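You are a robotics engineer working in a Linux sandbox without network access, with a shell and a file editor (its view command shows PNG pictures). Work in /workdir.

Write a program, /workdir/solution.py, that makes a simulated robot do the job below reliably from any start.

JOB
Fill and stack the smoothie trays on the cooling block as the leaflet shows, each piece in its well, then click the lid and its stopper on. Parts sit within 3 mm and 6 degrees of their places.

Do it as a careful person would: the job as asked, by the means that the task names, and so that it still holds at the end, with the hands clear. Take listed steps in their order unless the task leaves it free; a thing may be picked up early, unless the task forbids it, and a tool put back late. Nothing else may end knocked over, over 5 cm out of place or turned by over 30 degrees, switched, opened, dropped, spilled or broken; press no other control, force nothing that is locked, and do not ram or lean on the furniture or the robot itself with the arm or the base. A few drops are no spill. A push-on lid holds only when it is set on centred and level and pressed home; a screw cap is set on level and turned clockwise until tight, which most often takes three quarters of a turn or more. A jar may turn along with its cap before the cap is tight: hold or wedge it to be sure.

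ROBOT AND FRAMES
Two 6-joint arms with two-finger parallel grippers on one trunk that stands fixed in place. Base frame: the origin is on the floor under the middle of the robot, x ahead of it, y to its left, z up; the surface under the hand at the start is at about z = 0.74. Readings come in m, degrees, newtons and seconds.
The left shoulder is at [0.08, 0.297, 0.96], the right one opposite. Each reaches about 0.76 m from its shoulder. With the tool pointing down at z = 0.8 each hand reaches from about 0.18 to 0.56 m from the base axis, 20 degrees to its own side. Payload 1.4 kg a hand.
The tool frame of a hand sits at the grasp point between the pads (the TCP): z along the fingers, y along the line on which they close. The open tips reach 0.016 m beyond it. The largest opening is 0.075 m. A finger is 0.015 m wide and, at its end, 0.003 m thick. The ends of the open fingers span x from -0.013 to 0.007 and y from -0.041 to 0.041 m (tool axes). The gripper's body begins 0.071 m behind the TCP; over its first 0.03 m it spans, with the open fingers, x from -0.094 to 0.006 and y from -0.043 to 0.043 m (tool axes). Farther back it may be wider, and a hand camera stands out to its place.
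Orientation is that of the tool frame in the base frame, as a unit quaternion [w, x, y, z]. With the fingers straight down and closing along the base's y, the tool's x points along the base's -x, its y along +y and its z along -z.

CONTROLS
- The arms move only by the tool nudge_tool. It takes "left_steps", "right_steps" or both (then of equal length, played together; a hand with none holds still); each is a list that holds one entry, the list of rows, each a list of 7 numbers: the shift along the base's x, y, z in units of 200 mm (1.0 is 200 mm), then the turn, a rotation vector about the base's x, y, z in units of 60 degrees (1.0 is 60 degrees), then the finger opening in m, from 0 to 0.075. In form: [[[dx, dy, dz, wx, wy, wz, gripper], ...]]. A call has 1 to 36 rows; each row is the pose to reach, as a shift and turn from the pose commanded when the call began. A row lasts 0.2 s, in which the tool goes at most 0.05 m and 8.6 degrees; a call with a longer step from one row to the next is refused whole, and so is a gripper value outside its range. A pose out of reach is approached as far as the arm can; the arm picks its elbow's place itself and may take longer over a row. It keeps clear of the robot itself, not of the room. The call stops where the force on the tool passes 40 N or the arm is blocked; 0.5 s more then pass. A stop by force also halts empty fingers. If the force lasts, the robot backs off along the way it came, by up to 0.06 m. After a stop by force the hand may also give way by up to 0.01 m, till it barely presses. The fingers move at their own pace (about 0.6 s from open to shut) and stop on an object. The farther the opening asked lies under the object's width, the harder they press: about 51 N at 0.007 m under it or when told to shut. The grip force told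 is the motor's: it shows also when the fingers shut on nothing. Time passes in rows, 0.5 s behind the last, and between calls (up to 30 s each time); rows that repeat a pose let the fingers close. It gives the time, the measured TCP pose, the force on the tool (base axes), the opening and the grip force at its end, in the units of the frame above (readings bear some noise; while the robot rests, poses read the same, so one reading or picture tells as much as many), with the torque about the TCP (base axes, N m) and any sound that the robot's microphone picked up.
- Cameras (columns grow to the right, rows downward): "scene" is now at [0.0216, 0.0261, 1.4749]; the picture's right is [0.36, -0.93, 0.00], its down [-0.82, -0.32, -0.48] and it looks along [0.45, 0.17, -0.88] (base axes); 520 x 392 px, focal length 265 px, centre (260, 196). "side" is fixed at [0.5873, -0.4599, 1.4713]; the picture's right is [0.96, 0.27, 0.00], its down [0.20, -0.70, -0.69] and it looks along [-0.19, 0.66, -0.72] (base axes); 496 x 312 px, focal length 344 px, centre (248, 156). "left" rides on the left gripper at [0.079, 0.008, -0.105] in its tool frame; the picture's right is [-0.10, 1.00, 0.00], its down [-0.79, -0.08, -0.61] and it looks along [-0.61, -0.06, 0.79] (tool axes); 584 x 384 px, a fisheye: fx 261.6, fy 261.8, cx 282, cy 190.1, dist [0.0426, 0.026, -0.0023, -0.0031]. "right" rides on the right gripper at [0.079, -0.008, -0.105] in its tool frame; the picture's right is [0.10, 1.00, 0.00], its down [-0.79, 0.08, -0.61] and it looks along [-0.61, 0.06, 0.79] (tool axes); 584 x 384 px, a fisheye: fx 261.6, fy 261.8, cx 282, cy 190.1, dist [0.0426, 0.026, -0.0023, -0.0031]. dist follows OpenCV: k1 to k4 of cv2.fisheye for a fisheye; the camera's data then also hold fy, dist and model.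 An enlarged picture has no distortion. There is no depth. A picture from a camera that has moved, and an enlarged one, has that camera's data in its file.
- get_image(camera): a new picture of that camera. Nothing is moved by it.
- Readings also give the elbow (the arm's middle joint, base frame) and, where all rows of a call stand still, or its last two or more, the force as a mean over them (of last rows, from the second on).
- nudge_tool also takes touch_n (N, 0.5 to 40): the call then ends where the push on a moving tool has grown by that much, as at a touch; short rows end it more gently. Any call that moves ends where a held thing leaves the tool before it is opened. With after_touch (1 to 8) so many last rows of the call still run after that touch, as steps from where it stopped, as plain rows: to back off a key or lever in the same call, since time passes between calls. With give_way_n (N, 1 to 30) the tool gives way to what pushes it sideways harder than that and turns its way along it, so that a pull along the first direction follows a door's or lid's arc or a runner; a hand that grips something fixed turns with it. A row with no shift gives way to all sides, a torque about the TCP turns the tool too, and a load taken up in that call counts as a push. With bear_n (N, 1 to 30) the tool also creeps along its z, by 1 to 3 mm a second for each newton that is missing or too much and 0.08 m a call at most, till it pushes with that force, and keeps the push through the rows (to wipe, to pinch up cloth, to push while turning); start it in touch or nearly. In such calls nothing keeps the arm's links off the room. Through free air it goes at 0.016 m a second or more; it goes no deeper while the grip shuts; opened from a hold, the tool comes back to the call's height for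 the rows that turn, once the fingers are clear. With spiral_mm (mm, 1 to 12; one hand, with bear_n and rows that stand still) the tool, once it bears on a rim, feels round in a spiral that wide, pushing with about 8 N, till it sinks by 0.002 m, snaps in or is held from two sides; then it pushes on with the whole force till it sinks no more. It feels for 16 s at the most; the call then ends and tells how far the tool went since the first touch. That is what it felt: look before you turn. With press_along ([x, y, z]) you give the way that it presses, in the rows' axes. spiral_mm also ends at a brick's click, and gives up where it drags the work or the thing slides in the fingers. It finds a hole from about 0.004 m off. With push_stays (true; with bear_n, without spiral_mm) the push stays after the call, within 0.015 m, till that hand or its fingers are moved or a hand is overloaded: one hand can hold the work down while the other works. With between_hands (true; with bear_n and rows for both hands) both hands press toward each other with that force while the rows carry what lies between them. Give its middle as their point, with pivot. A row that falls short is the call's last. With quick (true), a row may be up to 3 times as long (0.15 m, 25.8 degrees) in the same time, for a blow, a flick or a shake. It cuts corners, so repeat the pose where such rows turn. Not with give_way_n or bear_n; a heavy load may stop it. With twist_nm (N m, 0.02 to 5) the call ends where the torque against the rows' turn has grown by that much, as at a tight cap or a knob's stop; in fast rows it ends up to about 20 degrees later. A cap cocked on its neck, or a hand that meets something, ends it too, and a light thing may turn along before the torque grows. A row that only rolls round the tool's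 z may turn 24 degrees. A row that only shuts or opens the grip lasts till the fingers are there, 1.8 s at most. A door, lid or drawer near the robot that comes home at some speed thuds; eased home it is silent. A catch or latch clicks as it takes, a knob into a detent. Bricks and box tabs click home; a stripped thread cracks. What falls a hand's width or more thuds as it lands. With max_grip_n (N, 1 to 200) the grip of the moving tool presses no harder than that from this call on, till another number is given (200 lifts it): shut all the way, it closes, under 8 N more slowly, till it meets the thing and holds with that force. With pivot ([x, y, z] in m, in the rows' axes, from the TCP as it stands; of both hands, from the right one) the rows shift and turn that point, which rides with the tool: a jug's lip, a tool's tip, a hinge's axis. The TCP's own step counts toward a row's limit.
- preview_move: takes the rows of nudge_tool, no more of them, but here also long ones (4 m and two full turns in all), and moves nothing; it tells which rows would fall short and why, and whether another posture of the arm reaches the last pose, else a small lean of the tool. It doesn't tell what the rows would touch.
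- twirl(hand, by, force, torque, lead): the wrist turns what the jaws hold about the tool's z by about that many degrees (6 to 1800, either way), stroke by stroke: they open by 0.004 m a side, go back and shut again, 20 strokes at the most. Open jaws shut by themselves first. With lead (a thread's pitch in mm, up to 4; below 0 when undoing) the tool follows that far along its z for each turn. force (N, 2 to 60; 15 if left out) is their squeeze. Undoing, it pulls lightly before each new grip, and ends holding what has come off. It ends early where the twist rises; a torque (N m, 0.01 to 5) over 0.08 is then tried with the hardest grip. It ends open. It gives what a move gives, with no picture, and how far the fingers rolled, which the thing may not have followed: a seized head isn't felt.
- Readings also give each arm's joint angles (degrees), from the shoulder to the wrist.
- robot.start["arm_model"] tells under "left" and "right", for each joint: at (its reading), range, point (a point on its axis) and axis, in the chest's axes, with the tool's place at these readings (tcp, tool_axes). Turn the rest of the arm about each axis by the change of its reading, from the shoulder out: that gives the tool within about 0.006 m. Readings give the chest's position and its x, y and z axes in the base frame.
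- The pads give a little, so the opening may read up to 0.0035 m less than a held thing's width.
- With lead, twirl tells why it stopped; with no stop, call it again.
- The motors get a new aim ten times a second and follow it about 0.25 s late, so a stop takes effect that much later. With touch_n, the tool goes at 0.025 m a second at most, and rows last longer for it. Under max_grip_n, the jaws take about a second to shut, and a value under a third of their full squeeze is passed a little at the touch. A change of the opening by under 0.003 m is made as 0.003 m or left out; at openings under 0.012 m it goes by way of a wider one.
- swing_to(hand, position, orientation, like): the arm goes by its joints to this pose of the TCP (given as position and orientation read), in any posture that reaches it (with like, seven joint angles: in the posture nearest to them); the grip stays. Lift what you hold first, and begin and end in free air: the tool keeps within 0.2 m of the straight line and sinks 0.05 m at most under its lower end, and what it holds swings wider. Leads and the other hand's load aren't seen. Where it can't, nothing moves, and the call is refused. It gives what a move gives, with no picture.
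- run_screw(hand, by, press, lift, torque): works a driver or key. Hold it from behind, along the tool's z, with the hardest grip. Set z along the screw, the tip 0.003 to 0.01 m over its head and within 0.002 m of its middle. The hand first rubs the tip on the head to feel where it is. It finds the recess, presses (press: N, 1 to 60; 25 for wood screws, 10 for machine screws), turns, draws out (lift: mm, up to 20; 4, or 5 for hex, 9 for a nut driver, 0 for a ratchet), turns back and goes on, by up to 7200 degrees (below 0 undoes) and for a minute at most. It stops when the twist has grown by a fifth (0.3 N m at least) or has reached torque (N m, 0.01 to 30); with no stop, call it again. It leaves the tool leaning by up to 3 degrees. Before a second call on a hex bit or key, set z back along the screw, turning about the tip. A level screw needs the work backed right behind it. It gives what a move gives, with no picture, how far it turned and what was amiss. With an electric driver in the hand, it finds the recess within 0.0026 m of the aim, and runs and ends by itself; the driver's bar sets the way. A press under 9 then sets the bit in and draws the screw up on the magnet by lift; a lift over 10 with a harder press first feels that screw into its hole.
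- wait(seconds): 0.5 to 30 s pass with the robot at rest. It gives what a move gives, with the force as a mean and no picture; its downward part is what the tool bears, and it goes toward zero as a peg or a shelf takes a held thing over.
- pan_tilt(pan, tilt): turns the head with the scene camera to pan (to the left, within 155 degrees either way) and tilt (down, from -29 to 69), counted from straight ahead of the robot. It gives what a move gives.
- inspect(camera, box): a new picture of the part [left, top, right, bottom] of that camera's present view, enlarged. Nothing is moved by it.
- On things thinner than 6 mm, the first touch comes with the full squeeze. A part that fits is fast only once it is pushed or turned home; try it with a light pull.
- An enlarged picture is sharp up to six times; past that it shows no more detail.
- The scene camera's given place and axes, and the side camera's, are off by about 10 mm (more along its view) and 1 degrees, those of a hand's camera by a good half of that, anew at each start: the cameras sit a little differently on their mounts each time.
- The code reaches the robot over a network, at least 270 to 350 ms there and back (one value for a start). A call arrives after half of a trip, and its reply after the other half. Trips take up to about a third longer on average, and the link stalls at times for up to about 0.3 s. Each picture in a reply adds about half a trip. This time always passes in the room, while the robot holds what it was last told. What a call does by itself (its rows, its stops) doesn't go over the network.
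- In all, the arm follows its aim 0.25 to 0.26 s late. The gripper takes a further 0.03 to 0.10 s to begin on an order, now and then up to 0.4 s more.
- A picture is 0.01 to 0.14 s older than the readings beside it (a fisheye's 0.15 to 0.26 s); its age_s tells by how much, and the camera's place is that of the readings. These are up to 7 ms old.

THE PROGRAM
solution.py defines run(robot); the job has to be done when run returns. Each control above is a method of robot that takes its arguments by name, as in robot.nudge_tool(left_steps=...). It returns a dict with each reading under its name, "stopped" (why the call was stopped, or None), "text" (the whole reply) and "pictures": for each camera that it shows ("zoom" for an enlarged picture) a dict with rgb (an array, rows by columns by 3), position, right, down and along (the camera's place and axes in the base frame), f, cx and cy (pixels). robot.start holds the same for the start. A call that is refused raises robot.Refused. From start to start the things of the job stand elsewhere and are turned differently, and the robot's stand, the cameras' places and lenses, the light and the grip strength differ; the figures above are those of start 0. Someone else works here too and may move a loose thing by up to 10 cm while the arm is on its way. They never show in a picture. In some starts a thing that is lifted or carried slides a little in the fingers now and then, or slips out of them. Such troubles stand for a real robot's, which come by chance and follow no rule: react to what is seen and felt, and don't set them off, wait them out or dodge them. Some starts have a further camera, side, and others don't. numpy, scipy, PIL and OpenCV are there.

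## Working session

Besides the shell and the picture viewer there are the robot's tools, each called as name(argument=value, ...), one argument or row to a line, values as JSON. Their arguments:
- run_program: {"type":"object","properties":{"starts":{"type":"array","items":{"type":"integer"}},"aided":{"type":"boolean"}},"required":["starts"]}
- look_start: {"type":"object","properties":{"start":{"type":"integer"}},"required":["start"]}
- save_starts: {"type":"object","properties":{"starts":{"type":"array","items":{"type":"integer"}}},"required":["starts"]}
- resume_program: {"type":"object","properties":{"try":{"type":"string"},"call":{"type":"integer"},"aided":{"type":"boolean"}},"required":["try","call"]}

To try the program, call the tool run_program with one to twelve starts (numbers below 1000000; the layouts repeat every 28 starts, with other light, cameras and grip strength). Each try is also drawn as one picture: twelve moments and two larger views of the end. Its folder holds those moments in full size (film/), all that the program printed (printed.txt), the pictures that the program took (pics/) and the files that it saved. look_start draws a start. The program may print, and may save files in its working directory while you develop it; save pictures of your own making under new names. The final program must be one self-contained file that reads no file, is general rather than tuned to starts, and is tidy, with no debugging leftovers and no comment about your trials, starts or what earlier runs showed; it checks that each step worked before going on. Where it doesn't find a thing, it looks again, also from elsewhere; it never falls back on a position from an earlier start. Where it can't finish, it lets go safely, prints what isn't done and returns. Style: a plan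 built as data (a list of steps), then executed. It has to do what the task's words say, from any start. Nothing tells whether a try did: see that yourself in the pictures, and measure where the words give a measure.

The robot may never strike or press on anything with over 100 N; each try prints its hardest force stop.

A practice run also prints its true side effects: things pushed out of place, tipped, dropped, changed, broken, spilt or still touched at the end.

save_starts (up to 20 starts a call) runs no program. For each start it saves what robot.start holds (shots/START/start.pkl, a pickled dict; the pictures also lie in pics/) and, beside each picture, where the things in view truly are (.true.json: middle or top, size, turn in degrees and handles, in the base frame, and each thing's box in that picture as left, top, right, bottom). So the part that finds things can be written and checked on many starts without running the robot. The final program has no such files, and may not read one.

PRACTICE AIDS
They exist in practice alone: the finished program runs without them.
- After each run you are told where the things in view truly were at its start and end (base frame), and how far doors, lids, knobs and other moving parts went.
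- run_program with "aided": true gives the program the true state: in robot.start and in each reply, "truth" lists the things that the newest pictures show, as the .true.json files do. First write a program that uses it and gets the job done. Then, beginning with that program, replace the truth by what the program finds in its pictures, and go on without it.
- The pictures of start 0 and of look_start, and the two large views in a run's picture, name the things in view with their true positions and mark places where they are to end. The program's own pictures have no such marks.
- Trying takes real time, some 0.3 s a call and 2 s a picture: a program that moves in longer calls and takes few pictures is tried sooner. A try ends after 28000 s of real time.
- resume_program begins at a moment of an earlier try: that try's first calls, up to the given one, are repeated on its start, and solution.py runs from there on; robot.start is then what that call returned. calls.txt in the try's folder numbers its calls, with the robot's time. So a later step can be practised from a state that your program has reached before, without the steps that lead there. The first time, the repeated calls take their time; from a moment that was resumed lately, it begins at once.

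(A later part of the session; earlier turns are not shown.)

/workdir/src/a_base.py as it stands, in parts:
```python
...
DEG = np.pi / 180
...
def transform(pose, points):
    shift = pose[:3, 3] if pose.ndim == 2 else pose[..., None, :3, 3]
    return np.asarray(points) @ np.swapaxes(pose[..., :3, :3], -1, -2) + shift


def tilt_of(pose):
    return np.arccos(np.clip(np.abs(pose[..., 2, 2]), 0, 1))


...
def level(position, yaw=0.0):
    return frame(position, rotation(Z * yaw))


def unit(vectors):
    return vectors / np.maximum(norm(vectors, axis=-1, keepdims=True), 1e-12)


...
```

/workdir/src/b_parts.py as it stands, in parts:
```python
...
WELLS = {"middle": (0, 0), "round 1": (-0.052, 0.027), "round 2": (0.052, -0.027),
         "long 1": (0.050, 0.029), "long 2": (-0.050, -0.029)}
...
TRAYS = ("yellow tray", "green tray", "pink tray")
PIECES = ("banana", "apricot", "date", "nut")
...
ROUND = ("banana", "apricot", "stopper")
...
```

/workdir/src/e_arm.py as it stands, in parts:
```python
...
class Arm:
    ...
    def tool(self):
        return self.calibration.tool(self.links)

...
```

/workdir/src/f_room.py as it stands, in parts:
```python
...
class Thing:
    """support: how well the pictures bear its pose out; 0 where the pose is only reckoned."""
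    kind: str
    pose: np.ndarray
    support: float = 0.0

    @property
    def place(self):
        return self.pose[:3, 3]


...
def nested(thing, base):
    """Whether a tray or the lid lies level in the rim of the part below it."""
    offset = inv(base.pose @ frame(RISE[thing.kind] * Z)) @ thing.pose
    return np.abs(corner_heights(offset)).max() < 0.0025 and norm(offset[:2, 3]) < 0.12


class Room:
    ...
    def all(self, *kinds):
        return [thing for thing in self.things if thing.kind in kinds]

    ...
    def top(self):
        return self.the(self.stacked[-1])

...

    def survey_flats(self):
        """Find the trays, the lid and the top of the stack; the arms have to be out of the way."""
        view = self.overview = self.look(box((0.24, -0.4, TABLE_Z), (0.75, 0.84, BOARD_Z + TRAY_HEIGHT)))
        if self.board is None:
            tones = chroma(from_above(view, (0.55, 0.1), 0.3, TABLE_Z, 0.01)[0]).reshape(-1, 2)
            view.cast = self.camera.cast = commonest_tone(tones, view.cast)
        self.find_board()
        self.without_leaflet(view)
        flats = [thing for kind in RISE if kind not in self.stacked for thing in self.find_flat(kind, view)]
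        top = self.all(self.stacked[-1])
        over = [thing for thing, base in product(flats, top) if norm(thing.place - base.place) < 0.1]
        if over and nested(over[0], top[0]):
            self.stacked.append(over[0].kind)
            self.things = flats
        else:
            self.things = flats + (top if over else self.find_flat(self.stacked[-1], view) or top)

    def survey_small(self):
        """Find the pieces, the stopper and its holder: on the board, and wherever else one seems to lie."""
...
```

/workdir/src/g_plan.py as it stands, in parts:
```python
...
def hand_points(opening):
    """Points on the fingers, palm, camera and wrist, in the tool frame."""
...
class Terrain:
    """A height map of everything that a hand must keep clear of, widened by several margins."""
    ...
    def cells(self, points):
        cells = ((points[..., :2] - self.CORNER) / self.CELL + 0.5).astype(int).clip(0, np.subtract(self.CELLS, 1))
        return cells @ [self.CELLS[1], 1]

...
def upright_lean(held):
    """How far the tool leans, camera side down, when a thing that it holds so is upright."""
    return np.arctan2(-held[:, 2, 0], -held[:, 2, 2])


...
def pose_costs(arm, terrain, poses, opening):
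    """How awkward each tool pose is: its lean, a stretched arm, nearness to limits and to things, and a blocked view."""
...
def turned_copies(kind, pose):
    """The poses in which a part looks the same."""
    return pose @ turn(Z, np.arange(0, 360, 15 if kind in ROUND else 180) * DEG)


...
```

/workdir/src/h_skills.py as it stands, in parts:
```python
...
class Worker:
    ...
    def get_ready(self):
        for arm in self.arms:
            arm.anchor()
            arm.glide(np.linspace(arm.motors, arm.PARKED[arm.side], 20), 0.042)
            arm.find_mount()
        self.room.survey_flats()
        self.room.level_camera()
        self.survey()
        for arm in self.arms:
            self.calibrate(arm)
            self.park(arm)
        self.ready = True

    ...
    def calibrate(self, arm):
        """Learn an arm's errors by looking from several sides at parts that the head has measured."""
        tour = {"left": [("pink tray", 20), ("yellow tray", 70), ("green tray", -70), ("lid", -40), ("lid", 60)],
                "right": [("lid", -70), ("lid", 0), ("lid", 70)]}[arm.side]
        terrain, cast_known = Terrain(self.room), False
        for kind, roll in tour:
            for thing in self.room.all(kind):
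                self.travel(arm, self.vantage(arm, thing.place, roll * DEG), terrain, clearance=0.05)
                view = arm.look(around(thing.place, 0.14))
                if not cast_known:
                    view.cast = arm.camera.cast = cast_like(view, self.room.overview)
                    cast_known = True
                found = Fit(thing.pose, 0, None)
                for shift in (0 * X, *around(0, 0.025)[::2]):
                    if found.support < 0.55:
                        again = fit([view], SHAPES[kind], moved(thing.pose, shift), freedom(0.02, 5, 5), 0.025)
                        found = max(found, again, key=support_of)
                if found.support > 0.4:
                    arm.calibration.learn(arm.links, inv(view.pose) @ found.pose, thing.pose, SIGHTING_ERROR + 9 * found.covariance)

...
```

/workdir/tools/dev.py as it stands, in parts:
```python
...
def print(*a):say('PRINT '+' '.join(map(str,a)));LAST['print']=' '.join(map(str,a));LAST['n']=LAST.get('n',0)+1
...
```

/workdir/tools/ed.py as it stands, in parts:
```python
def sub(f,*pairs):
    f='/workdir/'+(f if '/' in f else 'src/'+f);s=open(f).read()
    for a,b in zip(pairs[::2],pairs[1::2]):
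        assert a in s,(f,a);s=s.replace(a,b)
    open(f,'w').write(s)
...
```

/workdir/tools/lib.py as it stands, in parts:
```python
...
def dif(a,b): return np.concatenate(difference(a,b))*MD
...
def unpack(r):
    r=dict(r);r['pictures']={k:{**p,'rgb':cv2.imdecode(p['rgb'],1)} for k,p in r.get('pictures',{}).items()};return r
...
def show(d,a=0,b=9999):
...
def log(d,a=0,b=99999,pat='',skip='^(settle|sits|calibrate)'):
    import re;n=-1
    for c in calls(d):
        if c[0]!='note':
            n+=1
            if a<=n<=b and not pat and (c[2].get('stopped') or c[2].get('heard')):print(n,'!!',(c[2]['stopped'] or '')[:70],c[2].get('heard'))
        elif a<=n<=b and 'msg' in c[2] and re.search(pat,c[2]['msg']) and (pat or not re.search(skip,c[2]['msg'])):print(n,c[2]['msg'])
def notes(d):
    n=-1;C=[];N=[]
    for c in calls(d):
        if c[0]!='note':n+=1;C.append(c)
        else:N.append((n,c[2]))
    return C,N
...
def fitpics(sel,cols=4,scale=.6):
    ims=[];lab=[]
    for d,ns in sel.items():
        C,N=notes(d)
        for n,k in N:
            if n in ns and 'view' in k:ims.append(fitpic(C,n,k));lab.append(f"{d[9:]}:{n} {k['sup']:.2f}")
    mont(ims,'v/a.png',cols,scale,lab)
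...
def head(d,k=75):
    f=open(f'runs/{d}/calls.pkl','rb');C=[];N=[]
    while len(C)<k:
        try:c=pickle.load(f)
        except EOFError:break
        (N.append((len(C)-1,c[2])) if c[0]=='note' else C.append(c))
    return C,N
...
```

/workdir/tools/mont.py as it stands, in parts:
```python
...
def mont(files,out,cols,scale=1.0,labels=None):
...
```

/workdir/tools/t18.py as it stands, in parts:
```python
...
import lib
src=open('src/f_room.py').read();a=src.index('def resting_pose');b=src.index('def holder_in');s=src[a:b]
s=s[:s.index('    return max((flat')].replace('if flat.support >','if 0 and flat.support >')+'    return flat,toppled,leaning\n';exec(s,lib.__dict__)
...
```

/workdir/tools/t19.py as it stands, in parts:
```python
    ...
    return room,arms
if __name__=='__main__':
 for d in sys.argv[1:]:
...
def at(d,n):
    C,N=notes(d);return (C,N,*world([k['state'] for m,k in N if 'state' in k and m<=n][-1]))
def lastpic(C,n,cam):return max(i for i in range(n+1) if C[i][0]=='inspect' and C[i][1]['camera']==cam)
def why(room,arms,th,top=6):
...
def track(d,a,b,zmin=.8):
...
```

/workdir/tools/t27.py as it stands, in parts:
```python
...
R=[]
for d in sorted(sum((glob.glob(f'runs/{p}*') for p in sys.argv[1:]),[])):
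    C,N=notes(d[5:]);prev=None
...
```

```bash
cd /workdir; tools/r <<'E'
from t19 import *
from ed import *
sub('f_room.py','''    def survey_flats(self):
        """Find the trays, the lid and the top of the stack; the arms have to be out of the way."""''','''    def survey_flats(self, clicked=()):
        """Find the trays, the lid and the top of the stack; the arms have to be out of the way."""''',
'if over and nested(over[0], top[0]):','if over and (nested(over[0], top[0]) if over[0].kind in TRAYS else over[0].kind in clicked):','Whether a tray or the lid lies','Whether a tray lies')
sub('h_skills.py','''            self.room.survey_flats()
            self.room.survey_small()''','''            self.room.survey_flats(self.clicked)
            self.room.survey_small()''')
I=[];L=[]
for d,ns in {'046_start303':[1014],'046_start309':[355,358,365],'046_start313':[717,726,921,925]}.items():
    C,N=notes(d)
    for n in ns:
        n=n if C[n][0]=='inspect' else lastpic(C,n,'scene')
        I.append(unpack(C[n][2])['pictures']['zoom']['rgb'][...,::-1]);L.append(f'{d[9:]}:{n}')
mont([cv2.resize(i,(520,392),interpolation=cv2.INTER_AREA) for i in I],'v/a.png',4,.85,L)
C,N,room,arms=at('046_start309',361);print([(t.kind[:4],(t.place*1e3).round().tolist(),round(float(t.support),2)) for t in room.all('nut','date','pink tray','lid')])
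t=[t for t in room.all('nut') if t.place[0]>.6][0];why(room,arms,t,3)
E
```

```text
[('pink', [349.0, 715.0, 786.0], 0.85), ('lid', [548.0, 74.0, 757.0], 0.94), ('date', [307.0, 194.0, 753.0], 0.85), ('date', [393.0, -81.0, 758.0], 0.71), ('nut', [277.0, 691.0, 757.0], 0.66), ('nut', [514.0, 238.0, 812.0], 0.61), ('date', [240.0, -270.0, 748.0], 0.57), ('date', [228.0, 807.0, 748.0], 0.57), ('nut', [208.0, 664.0, 748.0], 0.56), ('nut', [227.0, -221.0, 748.0], 0.54), ('nut', [285.0, 656.0, 757.0], 0.49), ('nut', [629.0, -110.0, 753.0], 0.47), ('date', [224.0, 776.0, 748.0], 0.37), ('date', [222.0, 745.0, 748.0], 0.36), ('date', [246.0, 39.0, 748.0], 0.35)]
left 285
[[ 12.   0. 243.  20.   2.   8. -39.  76.  34.  71.  -5.  40.]
 [ 12.   0. 229.  20.   2.  11. -41.  77.  34.  76.   0.  39.]
 [ 12.   0. 216.  20.   2.  17. -42.  78.  34.  81.   5.  38.]]
right 220
[[  2.   0. 312.  40.   2.  38.  15.  64.  62.  21.   4.  10.]
 [  2.   0. 319.  40.   2.  31.  15.  73.  41.  40.   5.   9.]
 [  3.   1. 311.  40.   3.  38.  20.  67.  55.  28. -14.  21.]]
```

View /workdir/v/a.png

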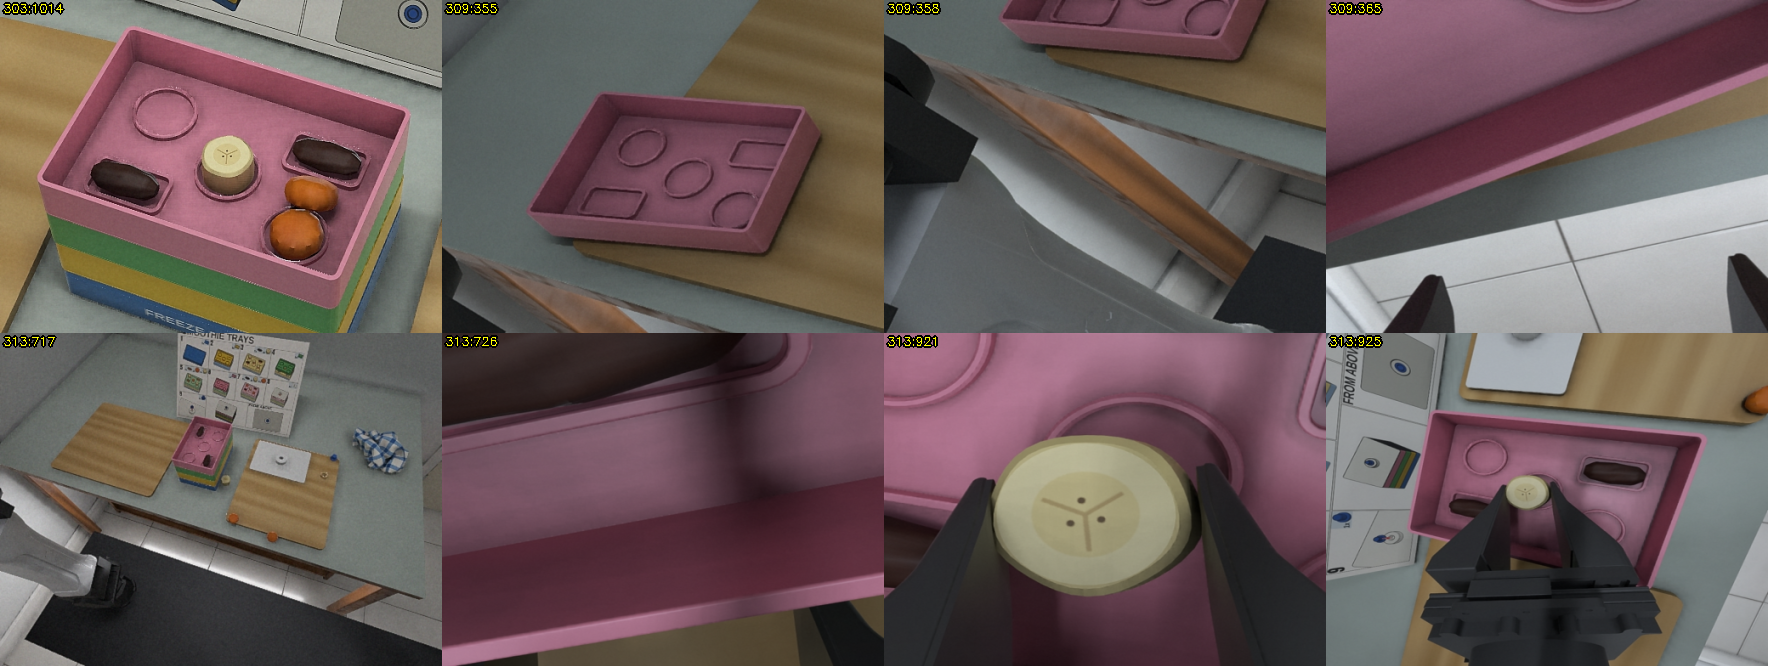

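```bash
cd /workdir
sed -n 1,110p src/c_vision.py; tools/r <<'E'
from t19 import *
show('046_start313',919,929)
C,N,room,arms=at('046_start313',924);a=arms[0];P=a.calibration.tool(a.links);pts=transform(P,hand_points(.0292));T=Terrain(room)
dz=T.widened[0][T.cells(pts)]-pts[:,2];i=np.argsort(-dz)[:4];print(dz[i]*1e3,hand_points(.0292)[i]*1e3)
for d in sorted(glob.glob('runs/046*')):
    C,N=head(d[5:],90);st=[k['state'] for m,k in N if 'state' in k][0];b=st['room']['board'];print(d[14:],round(b[0,3],3),round(b[0,3]-st['room']['table_edge'],3),end='; ')
E
```

```text
# ---------------------------------------------------------------- seeing

Fit = namedtuple("Fit", "pose support covariance")


def chroma(rgb):
    logs = np.log(rgb + 8)
    return logs[..., :2] - logs[..., 1:]


def colour_distance(tone, colour):
    start, end, width = COLOURS[colour]
    streak = np.subtract(end, start)
    offset = tone - start
    share = np.clip(offset @ streak / (streak @ streak), 0, 1)
    return norm(offset - share[..., None] * streak, axis=-1) / width


def closeness(distance, tolerance=1.3):
    return 1 / (1 + (distance / tolerance) ** 4)


class View:
    """An enlarged (distortion-free) picture, its camera's pose and the table's colour in that camera."""

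    def __init__(self, picture, pose, cast):
        self.rgb = cv2.GaussianBlur(picture["rgb"].astype(np.float32), (0, 0), 0.7)
        self.focal = picture["f"]
        self.centre = np.array([picture["cx"], picture["cy"]]) - 0.5
        self.pose = pose
        self.cast = cast
        self.hidden = np.zeros(self.rgb.shape[:2], bool)

    def project(self, points):
        local = transform(inv(self.pose), points)
        return local[..., :2] / np.maximum(local[..., 2:], 0.005) * self.focal + self.centre

    def rays(self, pixels):
        flat = (np.asarray(pixels, float) - self.centre) / self.focal
        return np.concatenate([flat, np.ones_like(flat[..., :1])], -1) @ self.pose[:3, :3].T

    def on_plane(self, pixels, z):
        rays = self.rays(pixels)
        return self.pose[:3, 3] + rays * (z - self.pose[2, 3]) / rays[..., 2:]

    def scale(self, point):
        """Pixels per metre at a point."""
        return self.focal / max(transform(inv(self.pose), point)[2], 0.03)

    def shows(self, pixels):
        height, width = self.hidden.shape
        columns, rows = np.round(pixels).astype(int).T
        inside = (columns > 2) & (rows > 2) & (columns < width - 3) & (rows < height - 3)
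        return inside & ~self.hidden[rows.clip(0, height - 1), columns.clip(0, width - 1)]

    def sample(self, pixels):
        return cv2.remap(self.rgb, pixels.astype(np.float32), None, cv2.INTER_LINEAR, borderMode=cv2.BORDER_REPLICATE)

    def likeness(self, rgb, colour):
        return closeness(colour_distance(chroma(rgb) - self.cast, colour))

    def unlikeness(self, rgb, colour):
        """The distance from a colour, counting less in deep shadow."""
        if colour == "dark":
            return np.zeros(rgb.shape[:-1])
        return colour_distance(chroma(rgb) - self.cast, colour) / np.hypot(1, 45 / (rgb.mean(-1) + 8))

    def mask(self, colour, blur=0.8):
        return (self.likeness(cv2.GaussianBlur(self.rgb, (0, 0), blur), colour) > 0.5) & ~self.hidden

    def cover(self, solids, pose=np.eye(4)):
        """The pixels that convex solids at this pose take up."""
        covered = np.zeros(self.hidden.shape, np.uint8)
        for solid in solids:
            pixels = np.round(self.project(transform(pose, solid)).clip(-3e4, 3e4)).astype(np.int32)
            cv2.fillConvexPoly(covered, cv2.convexHull(pixels), 1)
        return covered > 0


def outline_samples(view, solids, pose, spacing):
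    """Points along the joint outline of convex solids, with their outward normals in the picture."""
    hulls = []
    for solid in solids:
        corners = transform(pose, solid)
        pixels = view.project(corners)
        order = cv2.convexHull(pixels.astype(np.float32), returnPoints=False)[:, 0]
        sides = np.roll(pixels[order], -1, 0) - pixels[order]
        hulls.append((corners[order], pixels[order], unit(sides[:, ::-1] * [1, -1]), norm(sides, axis=1)))
    points, normals = [], []
    for hull in hulls:
        corners, _, outward, lengths = hull
        ends = np.cumsum(lengths)
        marks = np.arange(0, ends[-1], max(spacing * view.scale(pose[:3, 3]), 1.5))
        side = np.searchsorted(ends, marks, "right")
        share = ((ends[side] - marks) / lengths[side])[:, None]
        spots = corners[side] * share + np.roll(corners, -1, 0)[side] * (1 - share)
        free = np.ones(len(spots), bool)
        for other in hulls:
            if other is not hull:
                free &= ((view.project(spots)[:, None] - other[1]) * other[2]).sum(-1).max(1) > 1
        points.append(spots[free])
        normals.append(outward[side][free])
    return np.vstack(points), np.vstack(normals)


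def edge_samples(view, edges, pose):
    """Points along level edges that no wall hides, with their outward normals in the picture."""
    local, outward = (np.vstack(part) for part in zip(*edges))
    eye = inv(pose)[:3] @ view.pose[:, 3]
919 swing_to 
   # carried to [512.2 288.0 843.9] yaw 45 tilt 0.1 lean 24
920 inspect left
   # sight pink sup 0.68 d [-0.5 0.5 -1.4 0.2 -0.0 0.0]
921 inspect left
   # check_hold banana sup 0.86 d [-0.0 -0.1 0.1 -0.3 -11.8 1.4]
922 l 10 d -3.2 3.4 -33.2 | p 503.7 297.2 869.3 | q 16.8 36.1 96.1 39.5 -34.8 -90.2 | F -0 -0 3 | g 29.2 2.3  
923 l 8 d 1.0 3.1 1.1 | p 504.0 297.5 871.2 | q 17.1 35.2 97.9 37.0 -35.6 -90.3 | F 2 1 6 | g 29.2 1.9  
924 l 8 d 1.8 -5.5 -0.7 | p 507.0 295.8 871.8 | q 16.7 34.4 99.5 34.4 -35.6 -92.9 | F 1 3 8 | g 29.2 1.7  
   # settle 2 calls miss 5.8/2.0 off [2.5 -0.1 8.6 -0.7 -1.2 0.7]
   # lowered h 7.0 miss 5.8 off [2.5 -0.1 15.6 -0.7 -1.2 0.7]
925 inspect left
   # sight pink sup 0.65 d [0.8 -0.2 -2.3 0.4 0.1 0.2]
926 inspect left
   # check_hold banana sup 0.85 d [-0.1 -0.1 0.1 0.3 -0.7 0.3]
927 l 10 d 0.5 -1.2 -3.7 | p 509.4 297.1 872.4 | q 16.7 33.4 101.4 31.3 -35.3 -95.5 | F 1 4 7 | g 29.2 2.0  
928 l 11 d -1.2 -0.7 -2.2 | p 510.3 297.4 872.2 | q 16.5 32.3 103.3 28.5 -34.6 -96.6 | F 0 3 7 | g 29.2 2.1  
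929 l 12 d -1.6 -0.8 -2.0 | p 511.5 298.2 871.7 | q 16.1 31.2 105.1 26.0 -33.1 -98.0 | F 2 3 9 | g 29.2 1.3  Traceback (most recent call last):
  File "<stdin>", line 3, in <module>
AttributeError: 'types.SimpleNamespace' object has no attribute 'links'
```

```bash
cd /workdir; tools/r <<'E'
from t19 import *
C,N,room,arms=at('046_start313',924);a=arms[0];T=Terrain(room)
for n in (919,924):
    k=[k for m,k in N if m==n and 'goal' in k][0];st=k['state'];hold=st['held'][4]
    for name,P in (('now',a.calibration.tool(st['arms'][0][5])),('goal',k['goal']@hold)):
        pts=transform(P,hand_points(.0292));dz=T.widened[0][T.cells(pts)]-pts[:,2];i=np.argsort(-dz)[:2];print(n,name,dz[i]*1e3,(hand_points(.0292)[i]*1e3).round().tolist(),pose_costs(a,T,P[None],.042),round(tilt_of(P)/DEG))
    print((pose_costs(a,T,turned_copies('banana',k['goal'])@hold,.042)).round().tolist())
for d in sorted(glob.glob('runs/046*')):
    C,N=head(d[5:],90);st=[k['state'] for m,k in N if 'state' in k][0];b=st['room']['board'];print(d[14:],round(b[0,3],3),round(b[0,3]-st['room']['table_edge'],3),end='; ')
E
```

```text
919 now [-38.15 -38.61] [[-5.0, 17.0, 16.0], [-5.0, 15.0, 16.0]] [0.93] 24
919 goal [-3.26 -3.74] [[-5.0, 17.0, 16.0], [-5.0, 15.0, 16.0]] [1.19] 24
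[1.0, 3.0, inf, inf, inf, inf, inf, inf, inf, inf, inf, inf, inf, inf, inf, inf, inf, inf, inf, inf, inf, inf, inf, 21.0]
924 now [-4.25 -9.28] [[-49.0, 15.0, -34.0], [-41.0, -27.0, -25.0]] [1.89] 37
924 goal [9.94 5.81] [[-49.0, 15.0, -34.0], [-41.0, -27.0, -25.0]] [inf] 35
[inf, inf, inf, inf, inf, inf, inf, inf, inf, inf, inf, inf, inf, inf, inf, inf, inf, inf, inf, inf, inf, inf, inf, 16.0]
295 0.442 0.202; 298 0.437 0.203; 301 0.456 0.204; 302 0.399 0.204; 303 0.454 0.205; 305 0.44 0.206; 307 0.486 0.207; 308 0.452 0.206; 309 0.458 0.26; 310 0.497 0.206; 311 0.439 0.202; 313 0.498 0.204; 
```

```bash
cd /workdir; tools/r <<'E'
from t19 import *
log('046_start303',604,616);log('046_start303',684,690);log('046_start303',736,752);log('046_start303',828,842)
log('046_start295',682,693);log('046_start307',1118,1130);log('046_start301',256,269);log('046_start305',485,495)
I=[];L=[]
for d,ns in {'046_start303':[615,689,750,840],'046_start295':[692],'046_start307':[1129,258],'046_start301':[268],'046_start305':[494],'046_start308':[581]}.items():
    C,N=notes(d)
    for n in ns:
        n=max(i for i in range(n+1) if C[i][0]=='inspect')
        I.append(unpack(C[n][2])['pictures']['zoom']['rgb'][...,::-1]);L.append(f'{d[9:]}:{n}')
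mont([cv2.resize(i,(340,300),interpolation=cv2.INTER_AREA) for i in I],'v/a.png',5,1,L)
E
```

```text
607 nested True pink tray d [-0.7 0.7 0.2 0.2 0.3 179.8]
610 survey b/y/g/p ban1 apr2 dat2 sto1 pin1 lid1
610 === date in the pink tray (long 1)
610 choose left date at [280.3 -87.0 753.0] yaw 90 tilt 0.0 cost 3.2 w 0.02 lean 8 direct True
615 resting date sup 0.82 [282.7 -86.2 748.1] yaw 88 tilt 40.1 floors [0.740 0.750]
615 PRINT date in the pink tray (long 1): no date is within reach
684 survey b/y/g/p ban1 apr2 dat2 sto1 pin1 lid1 hol1
684 === date in the pink tray (long 2)
684 choose left date at [280.5 -87.0 753.0] yaw 90 tilt 0.0 cost 3.1 w 0.02 lean 8 direct True
689 resting date sup 0.82 [282.7 -86.9 749.0] yaw 88 tilt 40.4 floors [0.740 0.750]
689 PRINT date in the pink tray (long 2): no date is within reach
739 survey b/y/g/p ban1 apr2 dat2 sto1 pin1 lid1
739 === date in the pink tray (long 2)
739 choose right date at [280.5 -87.1 753.0] yaw 90 tilt 0.0 cost 18.5 w 0.02 lean 8 direct False
743 resting date sup 0.79 [281.7 -84.7 752.7] yaw -93 tilt 62.1 floors [0.740 0.750]
743 approach right date at [281.7 -84.7 752.7] yaw -93 tilt 62.1 cost 18.4 w 0.017 lean 10 direct False
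751 shut gap 17.0 force 2.2
828 === date in the pink tray (long 2)
828 choose left date at [482.9 139.7 843.3] yaw 86 tilt 0.0 cost 2.0 w 0.02 lean 8 direct True
832 resting date sup 0.65 [484.6 140.4 842.2] yaw 86 tilt 0.1 floors [0.834]
832 approach left date at [484.6 140.4 842.2] yaw 86 tilt 0.1 cost 2.0 w 0.02 lean 8 direct True
840 shut gap 28.1 force 4.6
842 PRINT date in the pink tray (long 2): the fingers did not close on the date
682 resting apricot sup 0.59 [321.3 -142.9 758.5] yaw 171 tilt 0.0 floors [0.750]
682 approach left apricot at [321.3 -142.9 758.5] yaw 171 tilt 0.0 cost 2.3 w 0.031 lean 15 direct True
691 shut gap 2.5 force 0.1
693 PRINT apricot in the pink tray (round 1): the fingers did not close on the apricot
1120 resting apricot sup 0.57 [562.1 102.2 841.8] yaw -167 tilt 0.1 floors [0.834]
1120 approach left apricot at [562.1 102.2 841.8] yaw -167 tilt 0.1 cost 5.7 w 0.031 lean 30 direct True
1128 shut gap 38.5 force 3.4
1130 PRINT apricot in the pink tray (round 2): the fingers did not close on the apricot
258 survey b/y ban6 apr3 dat4 nut2 sto1 yel1 gre1 pin1 lid1 hol1
259 === date in the yellow tray (long 2)
259 choose left date at [500.0 109.1 781.0] yaw 95 tilt 0.0 cost 2.0 w 0.02 lean 8 direct True
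263 resting date sup 0.68 [500.2 111.1 780.1] yaw 92 tilt 0.0 floors [0.772]
263 approach left date at [500.2 111.1 780.1] yaw 92 tilt 0.0 cost 2.2 w 0.02 lean 7 direct True
267 shut gap 28.3 force 2.5
269 PRINT date in the yellow tray (long 2): the fingers did not close on the date
492 shut gap 24.5 force 1.2
494 check_hold banana sup 0.09 d [1.2 -0.4 0.1 -0.5 -0.7 -0.4]
494 PRINT banana in the green tray (round 2): the banana is not in the hand as it should be
```

View /workdir/v/a.png

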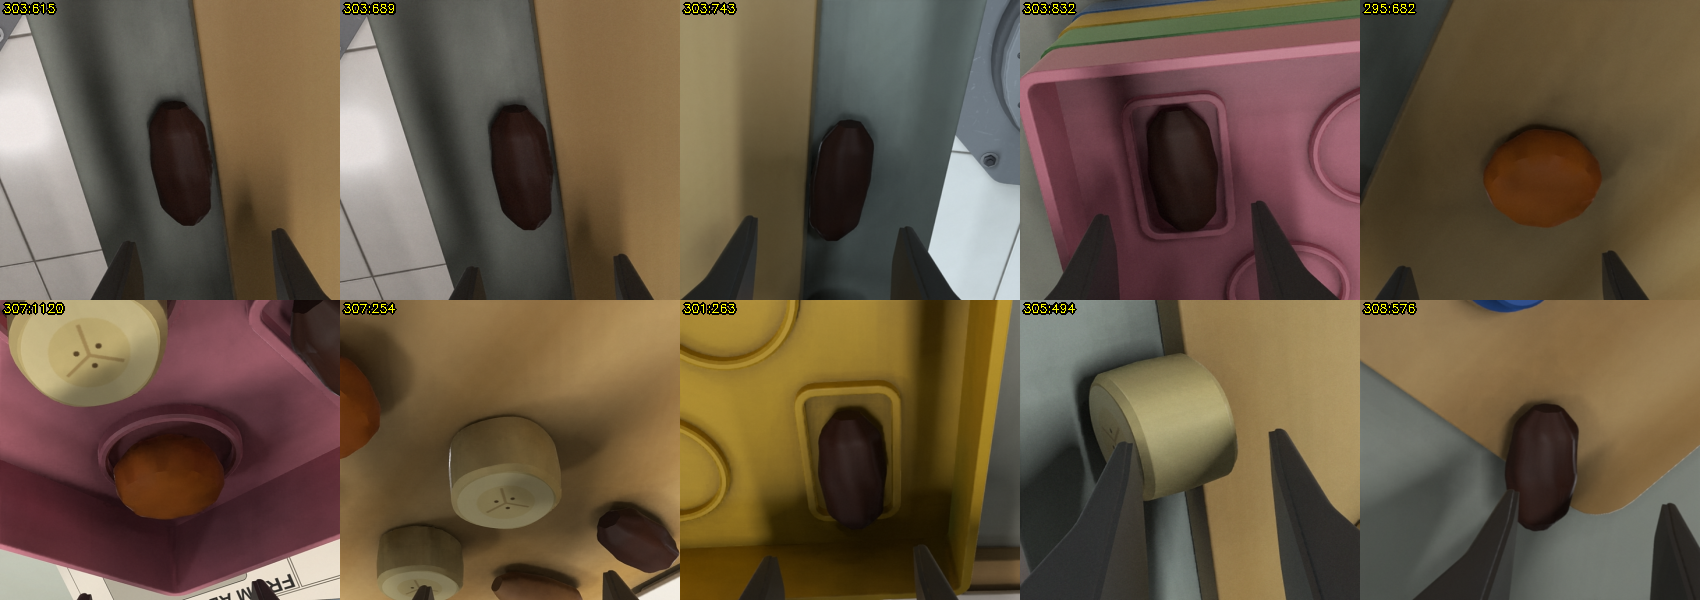

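```bash
cd /workdir; cat > tools/t28.py <<'E'
from t19 import *
def trueoff(C,n,k):
    T=C[n][2].get('truth') or [];seat=k['seat'];tr=[t for t in T if 'tray' in t['name'] and norm(np.subtract(t['centre'],seat[:3,3])[:2])<.09 and abs(t['centre'][2]-seat[2,3])<.012]
    ps=[p for p in T if k['kind'] in p['name'] and norm(np.subtract(p['centre'],seat[:3,3]))<.028 and abs(p['centre'][2]-seat[2,3])<.012]
    if not tr or not ps:return None
    t,p=tr[0],ps[0];P=level(t['centre'],t['yaw']*DEG);l=transform(inv(P),p['centre'])[:2];o=min((l-w for w in WELLS.values()),key=norm)
    return np.r_[P[:2,:2]@o*1e3,((p['yaw']-t['yaw']+90)%180-90)*(k['kind'] not in ROUND),p['tilt']]
if __name__=='__main__':
  R=[]
  for d in sorted(sum((glob.glob(f'runs/{p}*') for p in sys.argv[1:]),[])):
    C,N=notes(d[5:]);seen=set()
    for n,k in N:
        if k.get('who')=='sits':
            t=trueoff(C,n,k);m=dif(k['pose'],k['seat'])
            if not k['ok']:print(d[14:],n,k['kind'],f"sup {k['sup']:.2f} seen",m[[0,1,5]].round(1),'true',t if t is None else t.round(1))
            if t is not None:R.append((PIECES.index(k['kind']),*(m[:2]-t[:2]),(m[5]-t[2])*(k['kind'] not in ROUND),k['sup'],*t[:2]))
  R=np.array(R)
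  for i,k in enumerate(PIECES):r=R[R[:,0]==i,1:];print(k,len(r),'mean',r.mean(0).round(2),'sd',r.std(0).round(2),'minsup',r[:,3].min().round(2))
E
tools/r tools/t28.py 045 046; tools/r <<'E'
from t19 import *
track('046_start295',676,700,.7);log('046_start305',478,492);track('046_start305',476,500,.7);log('046_start308',570,582,skip='^sits');log('046_start307',252,259,skip='^sits');track('046_start307',245,265,.7)
E
```

```text
293 295 banana sup 0.61 seen [-2.   2.1 -0.6] true [-1.8  1.9 -0.   0. ]
293 319 banana sup 0.62 seen [-2.   1.9  0.2] true [-1.8  2.9 -0.   0. ]
295 728 apricot sup 0.60 seen [-0.3 -2.7  0.6] true [-0.  -2.6  0.   0. ]
295 760 apricot sup 0.65 seen [1.9 2.  7.9] true [2.  2.4 0.  0. ]
295 853 apricot sup 0.50 seen [-0.1 -3.2  2. ] true [ 0.6 -2.6 -0.   0. ]
298 403 nut sup 0.71 seen [-2.8  3.4  0.3] true [-2.7  3.4  0.   0. ]
301 131 date sup 0.54 seen [ 0.2 -2.1  1.1] true None
301 259 date sup 0.62 seen [-0.  -2.3  0.7] true [ 0.3 -2.   1.   0. ]
301 278 date sup 0.63 seen [-0.1 -2.3  0.5] true [ 0.3 -2.   1.   0. ]
301 974 apricot sup 0.75 seen [ 3.  -0.5  3.9] true [ 2.8  0.1 -0.   0. ]
302 269 banana sup 0.66 seen [-2.9 -0.3 -0.8] true [-3.7 -0.4 -0.   0. ]
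303 127 date sup 0.64 seen [-2.6  2.   3.3] true None
303 828 date sup 0.69 seen [-2.1 -1.5  1.7] true [-0.5 -0.7  0.   0. ]
303 849 date sup 0.68 seen [-2.3 -1.5  2.2] true [-0.5 -0.7  0.   0. ]
303 955 apricot sup 0.68 seen [-1.9 -1.4 -0.1] true None
307 310 banana sup 0.69 seen [-1.7 -1.7  0.9] true [-0.8 -1.4 -0.   0. ]
307 562 apricot sup 0.68 seen [ 2.9 -1.6 -0.1] true [ 2. -2.  0.  0.]
307 1019 apricot sup 0.57 seen [ 2.2 -2.  -3.5] true None
307 1116 apricot sup 0.56 seen [ 1.8 -2.1 -5.6] true [ 1.8 -2.6  0.   0. ]
307 1139 apricot sup 0.57 seen [ 1.7 -2.  -3.9] true [ 1.8 -2.6  0.   0. ]
310 993 banana sup 0.40 seen [-2.5  0.9 -3.8] true [-2.  2. -0.  0.]
313 149 date sup 0.67 seen [-2.3  0.3  4.6] true None
313 872 date sup 0.61 seen [-1.4  3.4  4.5] true [-0.5  3.9  1.   0. ]
banana 207 mean [-0.03 -0.11  0.    0.65 -0.12  0.07] sd [0.6  0.52 0.   0.07 0.82 0.87] minsup 0.4
apricot 79 mean [-4.39  0.13  0.    0.67  4.08 -0.7 ] sd [9.76 0.58 0.   0.05 9.04 1.26] minsup 0.5
date 190 mean [-0.18  0.25  1.03  0.63 -0.42 -0.35] sd [0.83 0.64 2.1  0.08 0.86 0.93] minsup 0.45
nut 155 mean [ 0.61  0.31  0.65  0.69 -0.46  0.25] sd [0.68 0.57 1.14 0.1  0.71 0.74] minsup 0.46
676 cool0(460,89,755,176,0) yell1(459,90,783,176,0) gree7(459,91,814,-4,0) pink13(458,91,845,176,0)
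685 drie14(349,-200,758,98,0)
492 shut gap 24.5 force 1.2
476 cool0(463,236,755,-87,0) yell1(462,236,783,-87,0) gree7(462,237,814,92,0) pink13(348,582,768,-92,0)
479 bana15(266,-88,755,39,101)
484 bana15(271,-89,755,39,101)
486 bana15(271,-89,755,41,101)
487 bana15(271,-89,755,39,101)
490 drie9(328,-30,758,-10,0) bana15(273,-89,755,39,101)
492 larg5(435,-30,758,-8,0) drie9(328,-31,758,-10,0) bana10(337,-152,760,83,0) drie14(324,26,758,-17,0) bana15(274,-89,755,37,102)
493 bana15(276,-88,755,84,91)
494 bana15(275,-88,755,63,95)
495 bana15(275,-88,755,64,95)
496 bana15(273,-88,755,40,101)
573 resting date sup 0.75 [580.7 -122.9 760.1] yaw 132 tilt 20.8 floors [0.740 0.750]
576 resting date sup 0.76 [581.6 -123.3 756.5] yaw 130 tilt 26.5 floors [0.740 0.750]
576 approach right date at [581.6 -123.3 756.5] yaw 130 tilt 26.5 cost 8.1 w 0.02 lean 26 direct False
578 settle 1 calls miss 1.2/2.5 off [-0.5 1.0 -0.3 -0.2 1.4 1.5]
581 settle 3 calls miss 4.1/1.0 off [2.8 0.8 4.7 0.4 -1.4 -0.2]
582 PRINT date in the pink tray (long 2): the fingers did not get round the date
254 resting banana sup 0.62 [418.3 -123.0 759.3] yaw 167 tilt 0.3 floors [0.750]
254 approach left banana at [418.3 -123.0 759.3] yaw 167 tilt 0.3 cost 4.0 w 0.031 lean 22 direct True
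255 settle 0 calls miss 1.7/2.5 off [0.5 1.1 2.0 0.8 0.6 0.0]
258 settle 3 calls miss 5.4/1.0 off [3.4 -3.3 4.3 -0.6 -0.6 -0.1]
259 PRINT banana in the yellow tray (round 2): the fingers did not get round the banana
245 cool0(520,118,755,5,0) yell1(520,118,783,5,0) gree7(540,332,768,0,0) pink13(415,520,768,-90,0)
```

```bash
cd /workdir; cat > tools/t29.py <<'E'
from t19 import *
# aim error versus release error of every fill
def off(C,n,kind,seat):
    T=C[n][2].get('truth') or [];tr=[t for t in T if 'tray' in t['name'] and norm(np.subtract(t['centre'],seat[:3,3])[:2])<.09 and abs(t['centre'][2]-seat[2,3])<.012]
    ps=[p for p in T if kind in p['name'] and norm(np.subtract(p['centre'],seat[:3,3])[:2])<.022 and -.008<p['centre'][2]-seat[2,3]<.02]
    if not tr or not ps:return None
    t,p=tr[0],ps[0];P=level(t['centre'],t['yaw']*DEG);l=transform(inv(P),p['centre']);o=min((s*(s*l[:2]-w) for w in WELLS.values() for s in(1,)),key=norm)
    return np.r_[P[:2,:2]@o*1e3,(l[2]+(.001 if kind=='banana' else .003))*1e3,min(p['tilt'],180-p['tilt'])]
R=[]
for d in sorted(sum((glob.glob(f'runs/{p}*') for p in sys.argv[1:]),[])):
    C,N=notes(d[5:]);L=[(n,k) for n,k in N if 'state' in k]
    for (n,k),(m,k2) in zip(L,L[1:]):
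        st=k['state']
        if k['msg'].startswith('lowered') and k2['msg'].startswith('survey') and st['held'] and st['held'][1] in PIECES and k['goal'][2,3]>.775:
            kind=st['held'][1];a,b,c=(off(C,i,kind,k['goal']) for i in (n,n+1,m))
            if a is None or b is None or c is None:continue
            T=k['goal']@st['held'][4];u=unit(T[:2,0]);U=np.array([u,[-u[1],u[0]]]);o=np.array(k['msg'].split('[')[1][:-1].split(),float)
            R.append([int(d[14:]),n,PIECES.index(kind),upright_lean(st['held'][4][None])[0]/DEG,*U@o[:2],o[2],*U@(a[:2]-o[:2]),a[2]-o[2],a[3],*U@(b[:2]-a[:2]),*U@(c[:2]-b[:2]),norm(c[:2])])
R=np.array(R);np.set_printoptions(precision=1,suppress=True,linewidth=200)
print('start n kind lean | miss u v h | aim err u v z | tilt | release u v | after u v | final');print(R[R[:,-1]>2.4])
np.set_printoptions(precision=2)
for i,k in enumerate(PIECES):r=R[R[:,2]==i,3:];print(k[:3],len(r),r.mean(0),'\n      ',r.std(0))
print('corr aim u~z',np.corrcoef(R[:,7],R[:,9])[0,1],np.polyfit(R[:,3],R[:,7],1))
E
tools/r tools/t29.py 045 046
```

```text
start n kind lean | miss u v h | aim err u v z | tilt | release u v | after u v | final
[[ 293.   282.     0.    22.6    0.5   -0.4    2.5    2.    -0.5    0.5    0.     0.     0.     0.     0.     2.6]
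 [ 295.   720.     1.    35.9   -0.1   -0.2    2.8   -1.5    0.1   -0.8    7.    -1.    -0.1    0.     0.     2.6]
 [ 295.   752.     1.     5.3    0.2   -0.3    2.     2.3   -1.6    1.     4.     0.     0.     0.     0.     3.1]
 [ 295.   845.     1.    29.1   -0.6    0.2    3.5   -2.1   -0.3   -1.5    7.     0.     0.     0.     0.     2.6]
 [ 298.   393.     3.     0.6    0.    -0.3    2.5    0.4    0.2    0.5    1.    -0.6   -1.9    1.8   -1.9    4.3]
 [ 302.   258.     0.    15.8   -0.1    0.4    1.6   -0.1    0.4    0.4    2.    -0.    -0.     0.6    2.9    3.8]
 [ 305.   598.     2.    15.3    0.     0.5    4.1    0.9   -0.8   -0.1    1.     0.    -0.    -0.1   -2.     2.5]
 [ 307.   551.     1.    27.9   -0.5    0.2    4.    -1.7   -0.    -1.     5.    -0.4    0.9    0.     0.     2.8]
 [ 307.  1106.     1.    36.     0.1    0.5    3.1   -1.8    0.3   -0.1    6.    -1.4    0.1    0.     0.     3.2]
 [ 307.  1167.     1.    36.9    0.7    0.2    1.5   -1.7   -0.2   -0.5    7.    -1.4    0.1    0.     0.     2.5]
 [ 310.   188.     2.    30.4   -0.9    0.2    5.5   -0.6    0.8   -0.5    3.     0.     0.     0.1    1.     2.4]
 [ 310.   983.     0.    31.     0.4   -0.4    2.4    2.    -1.     1.6    1.     0.     0.     0.     0.     2.8]]
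ban 71 [14.29  0.11  0.14  2.59  0.29 -0.01  0.45  1.56 -0.23  0.02  0.03  0.05  0.97] 
       [11.5   0.41  0.39  0.57  0.68  0.54  0.59  0.85  0.39  0.35  0.14  0.36  0.65]
apr 25 [15.22 -0.02  0.06  3.08 -0.21 -0.26 -0.12  4.76 -0.17  0.16  0.    0.    1.52] 
       [13.83  0.37  0.4   0.91  1.16  0.71  0.66  2.01  0.8   0.48  0.    0.    0.87]
dat 27 [16.99  0.04  0.06  3.54 -0.3  -0.   -0.06  1.48  0.07  0.1  -0.    0.04  1.23] 
       [8.75 0.44 0.39 0.86 0.8  0.48 0.5  0.83 0.23 0.44 0.04 0.64 0.56]
nut 24 [11.28 -0.1  -0.04  3.36  0.45  0.03  0.43  2.   -0.03 -0.14  0.07  0.09  1.25] 
       [10.31  0.32  0.38  0.87  0.48  0.39  0.49  1.96  0.57  0.7   0.35  0.56  0.75]
corr aim u~z 0.42487418745662764 [-0.01  0.29]
```

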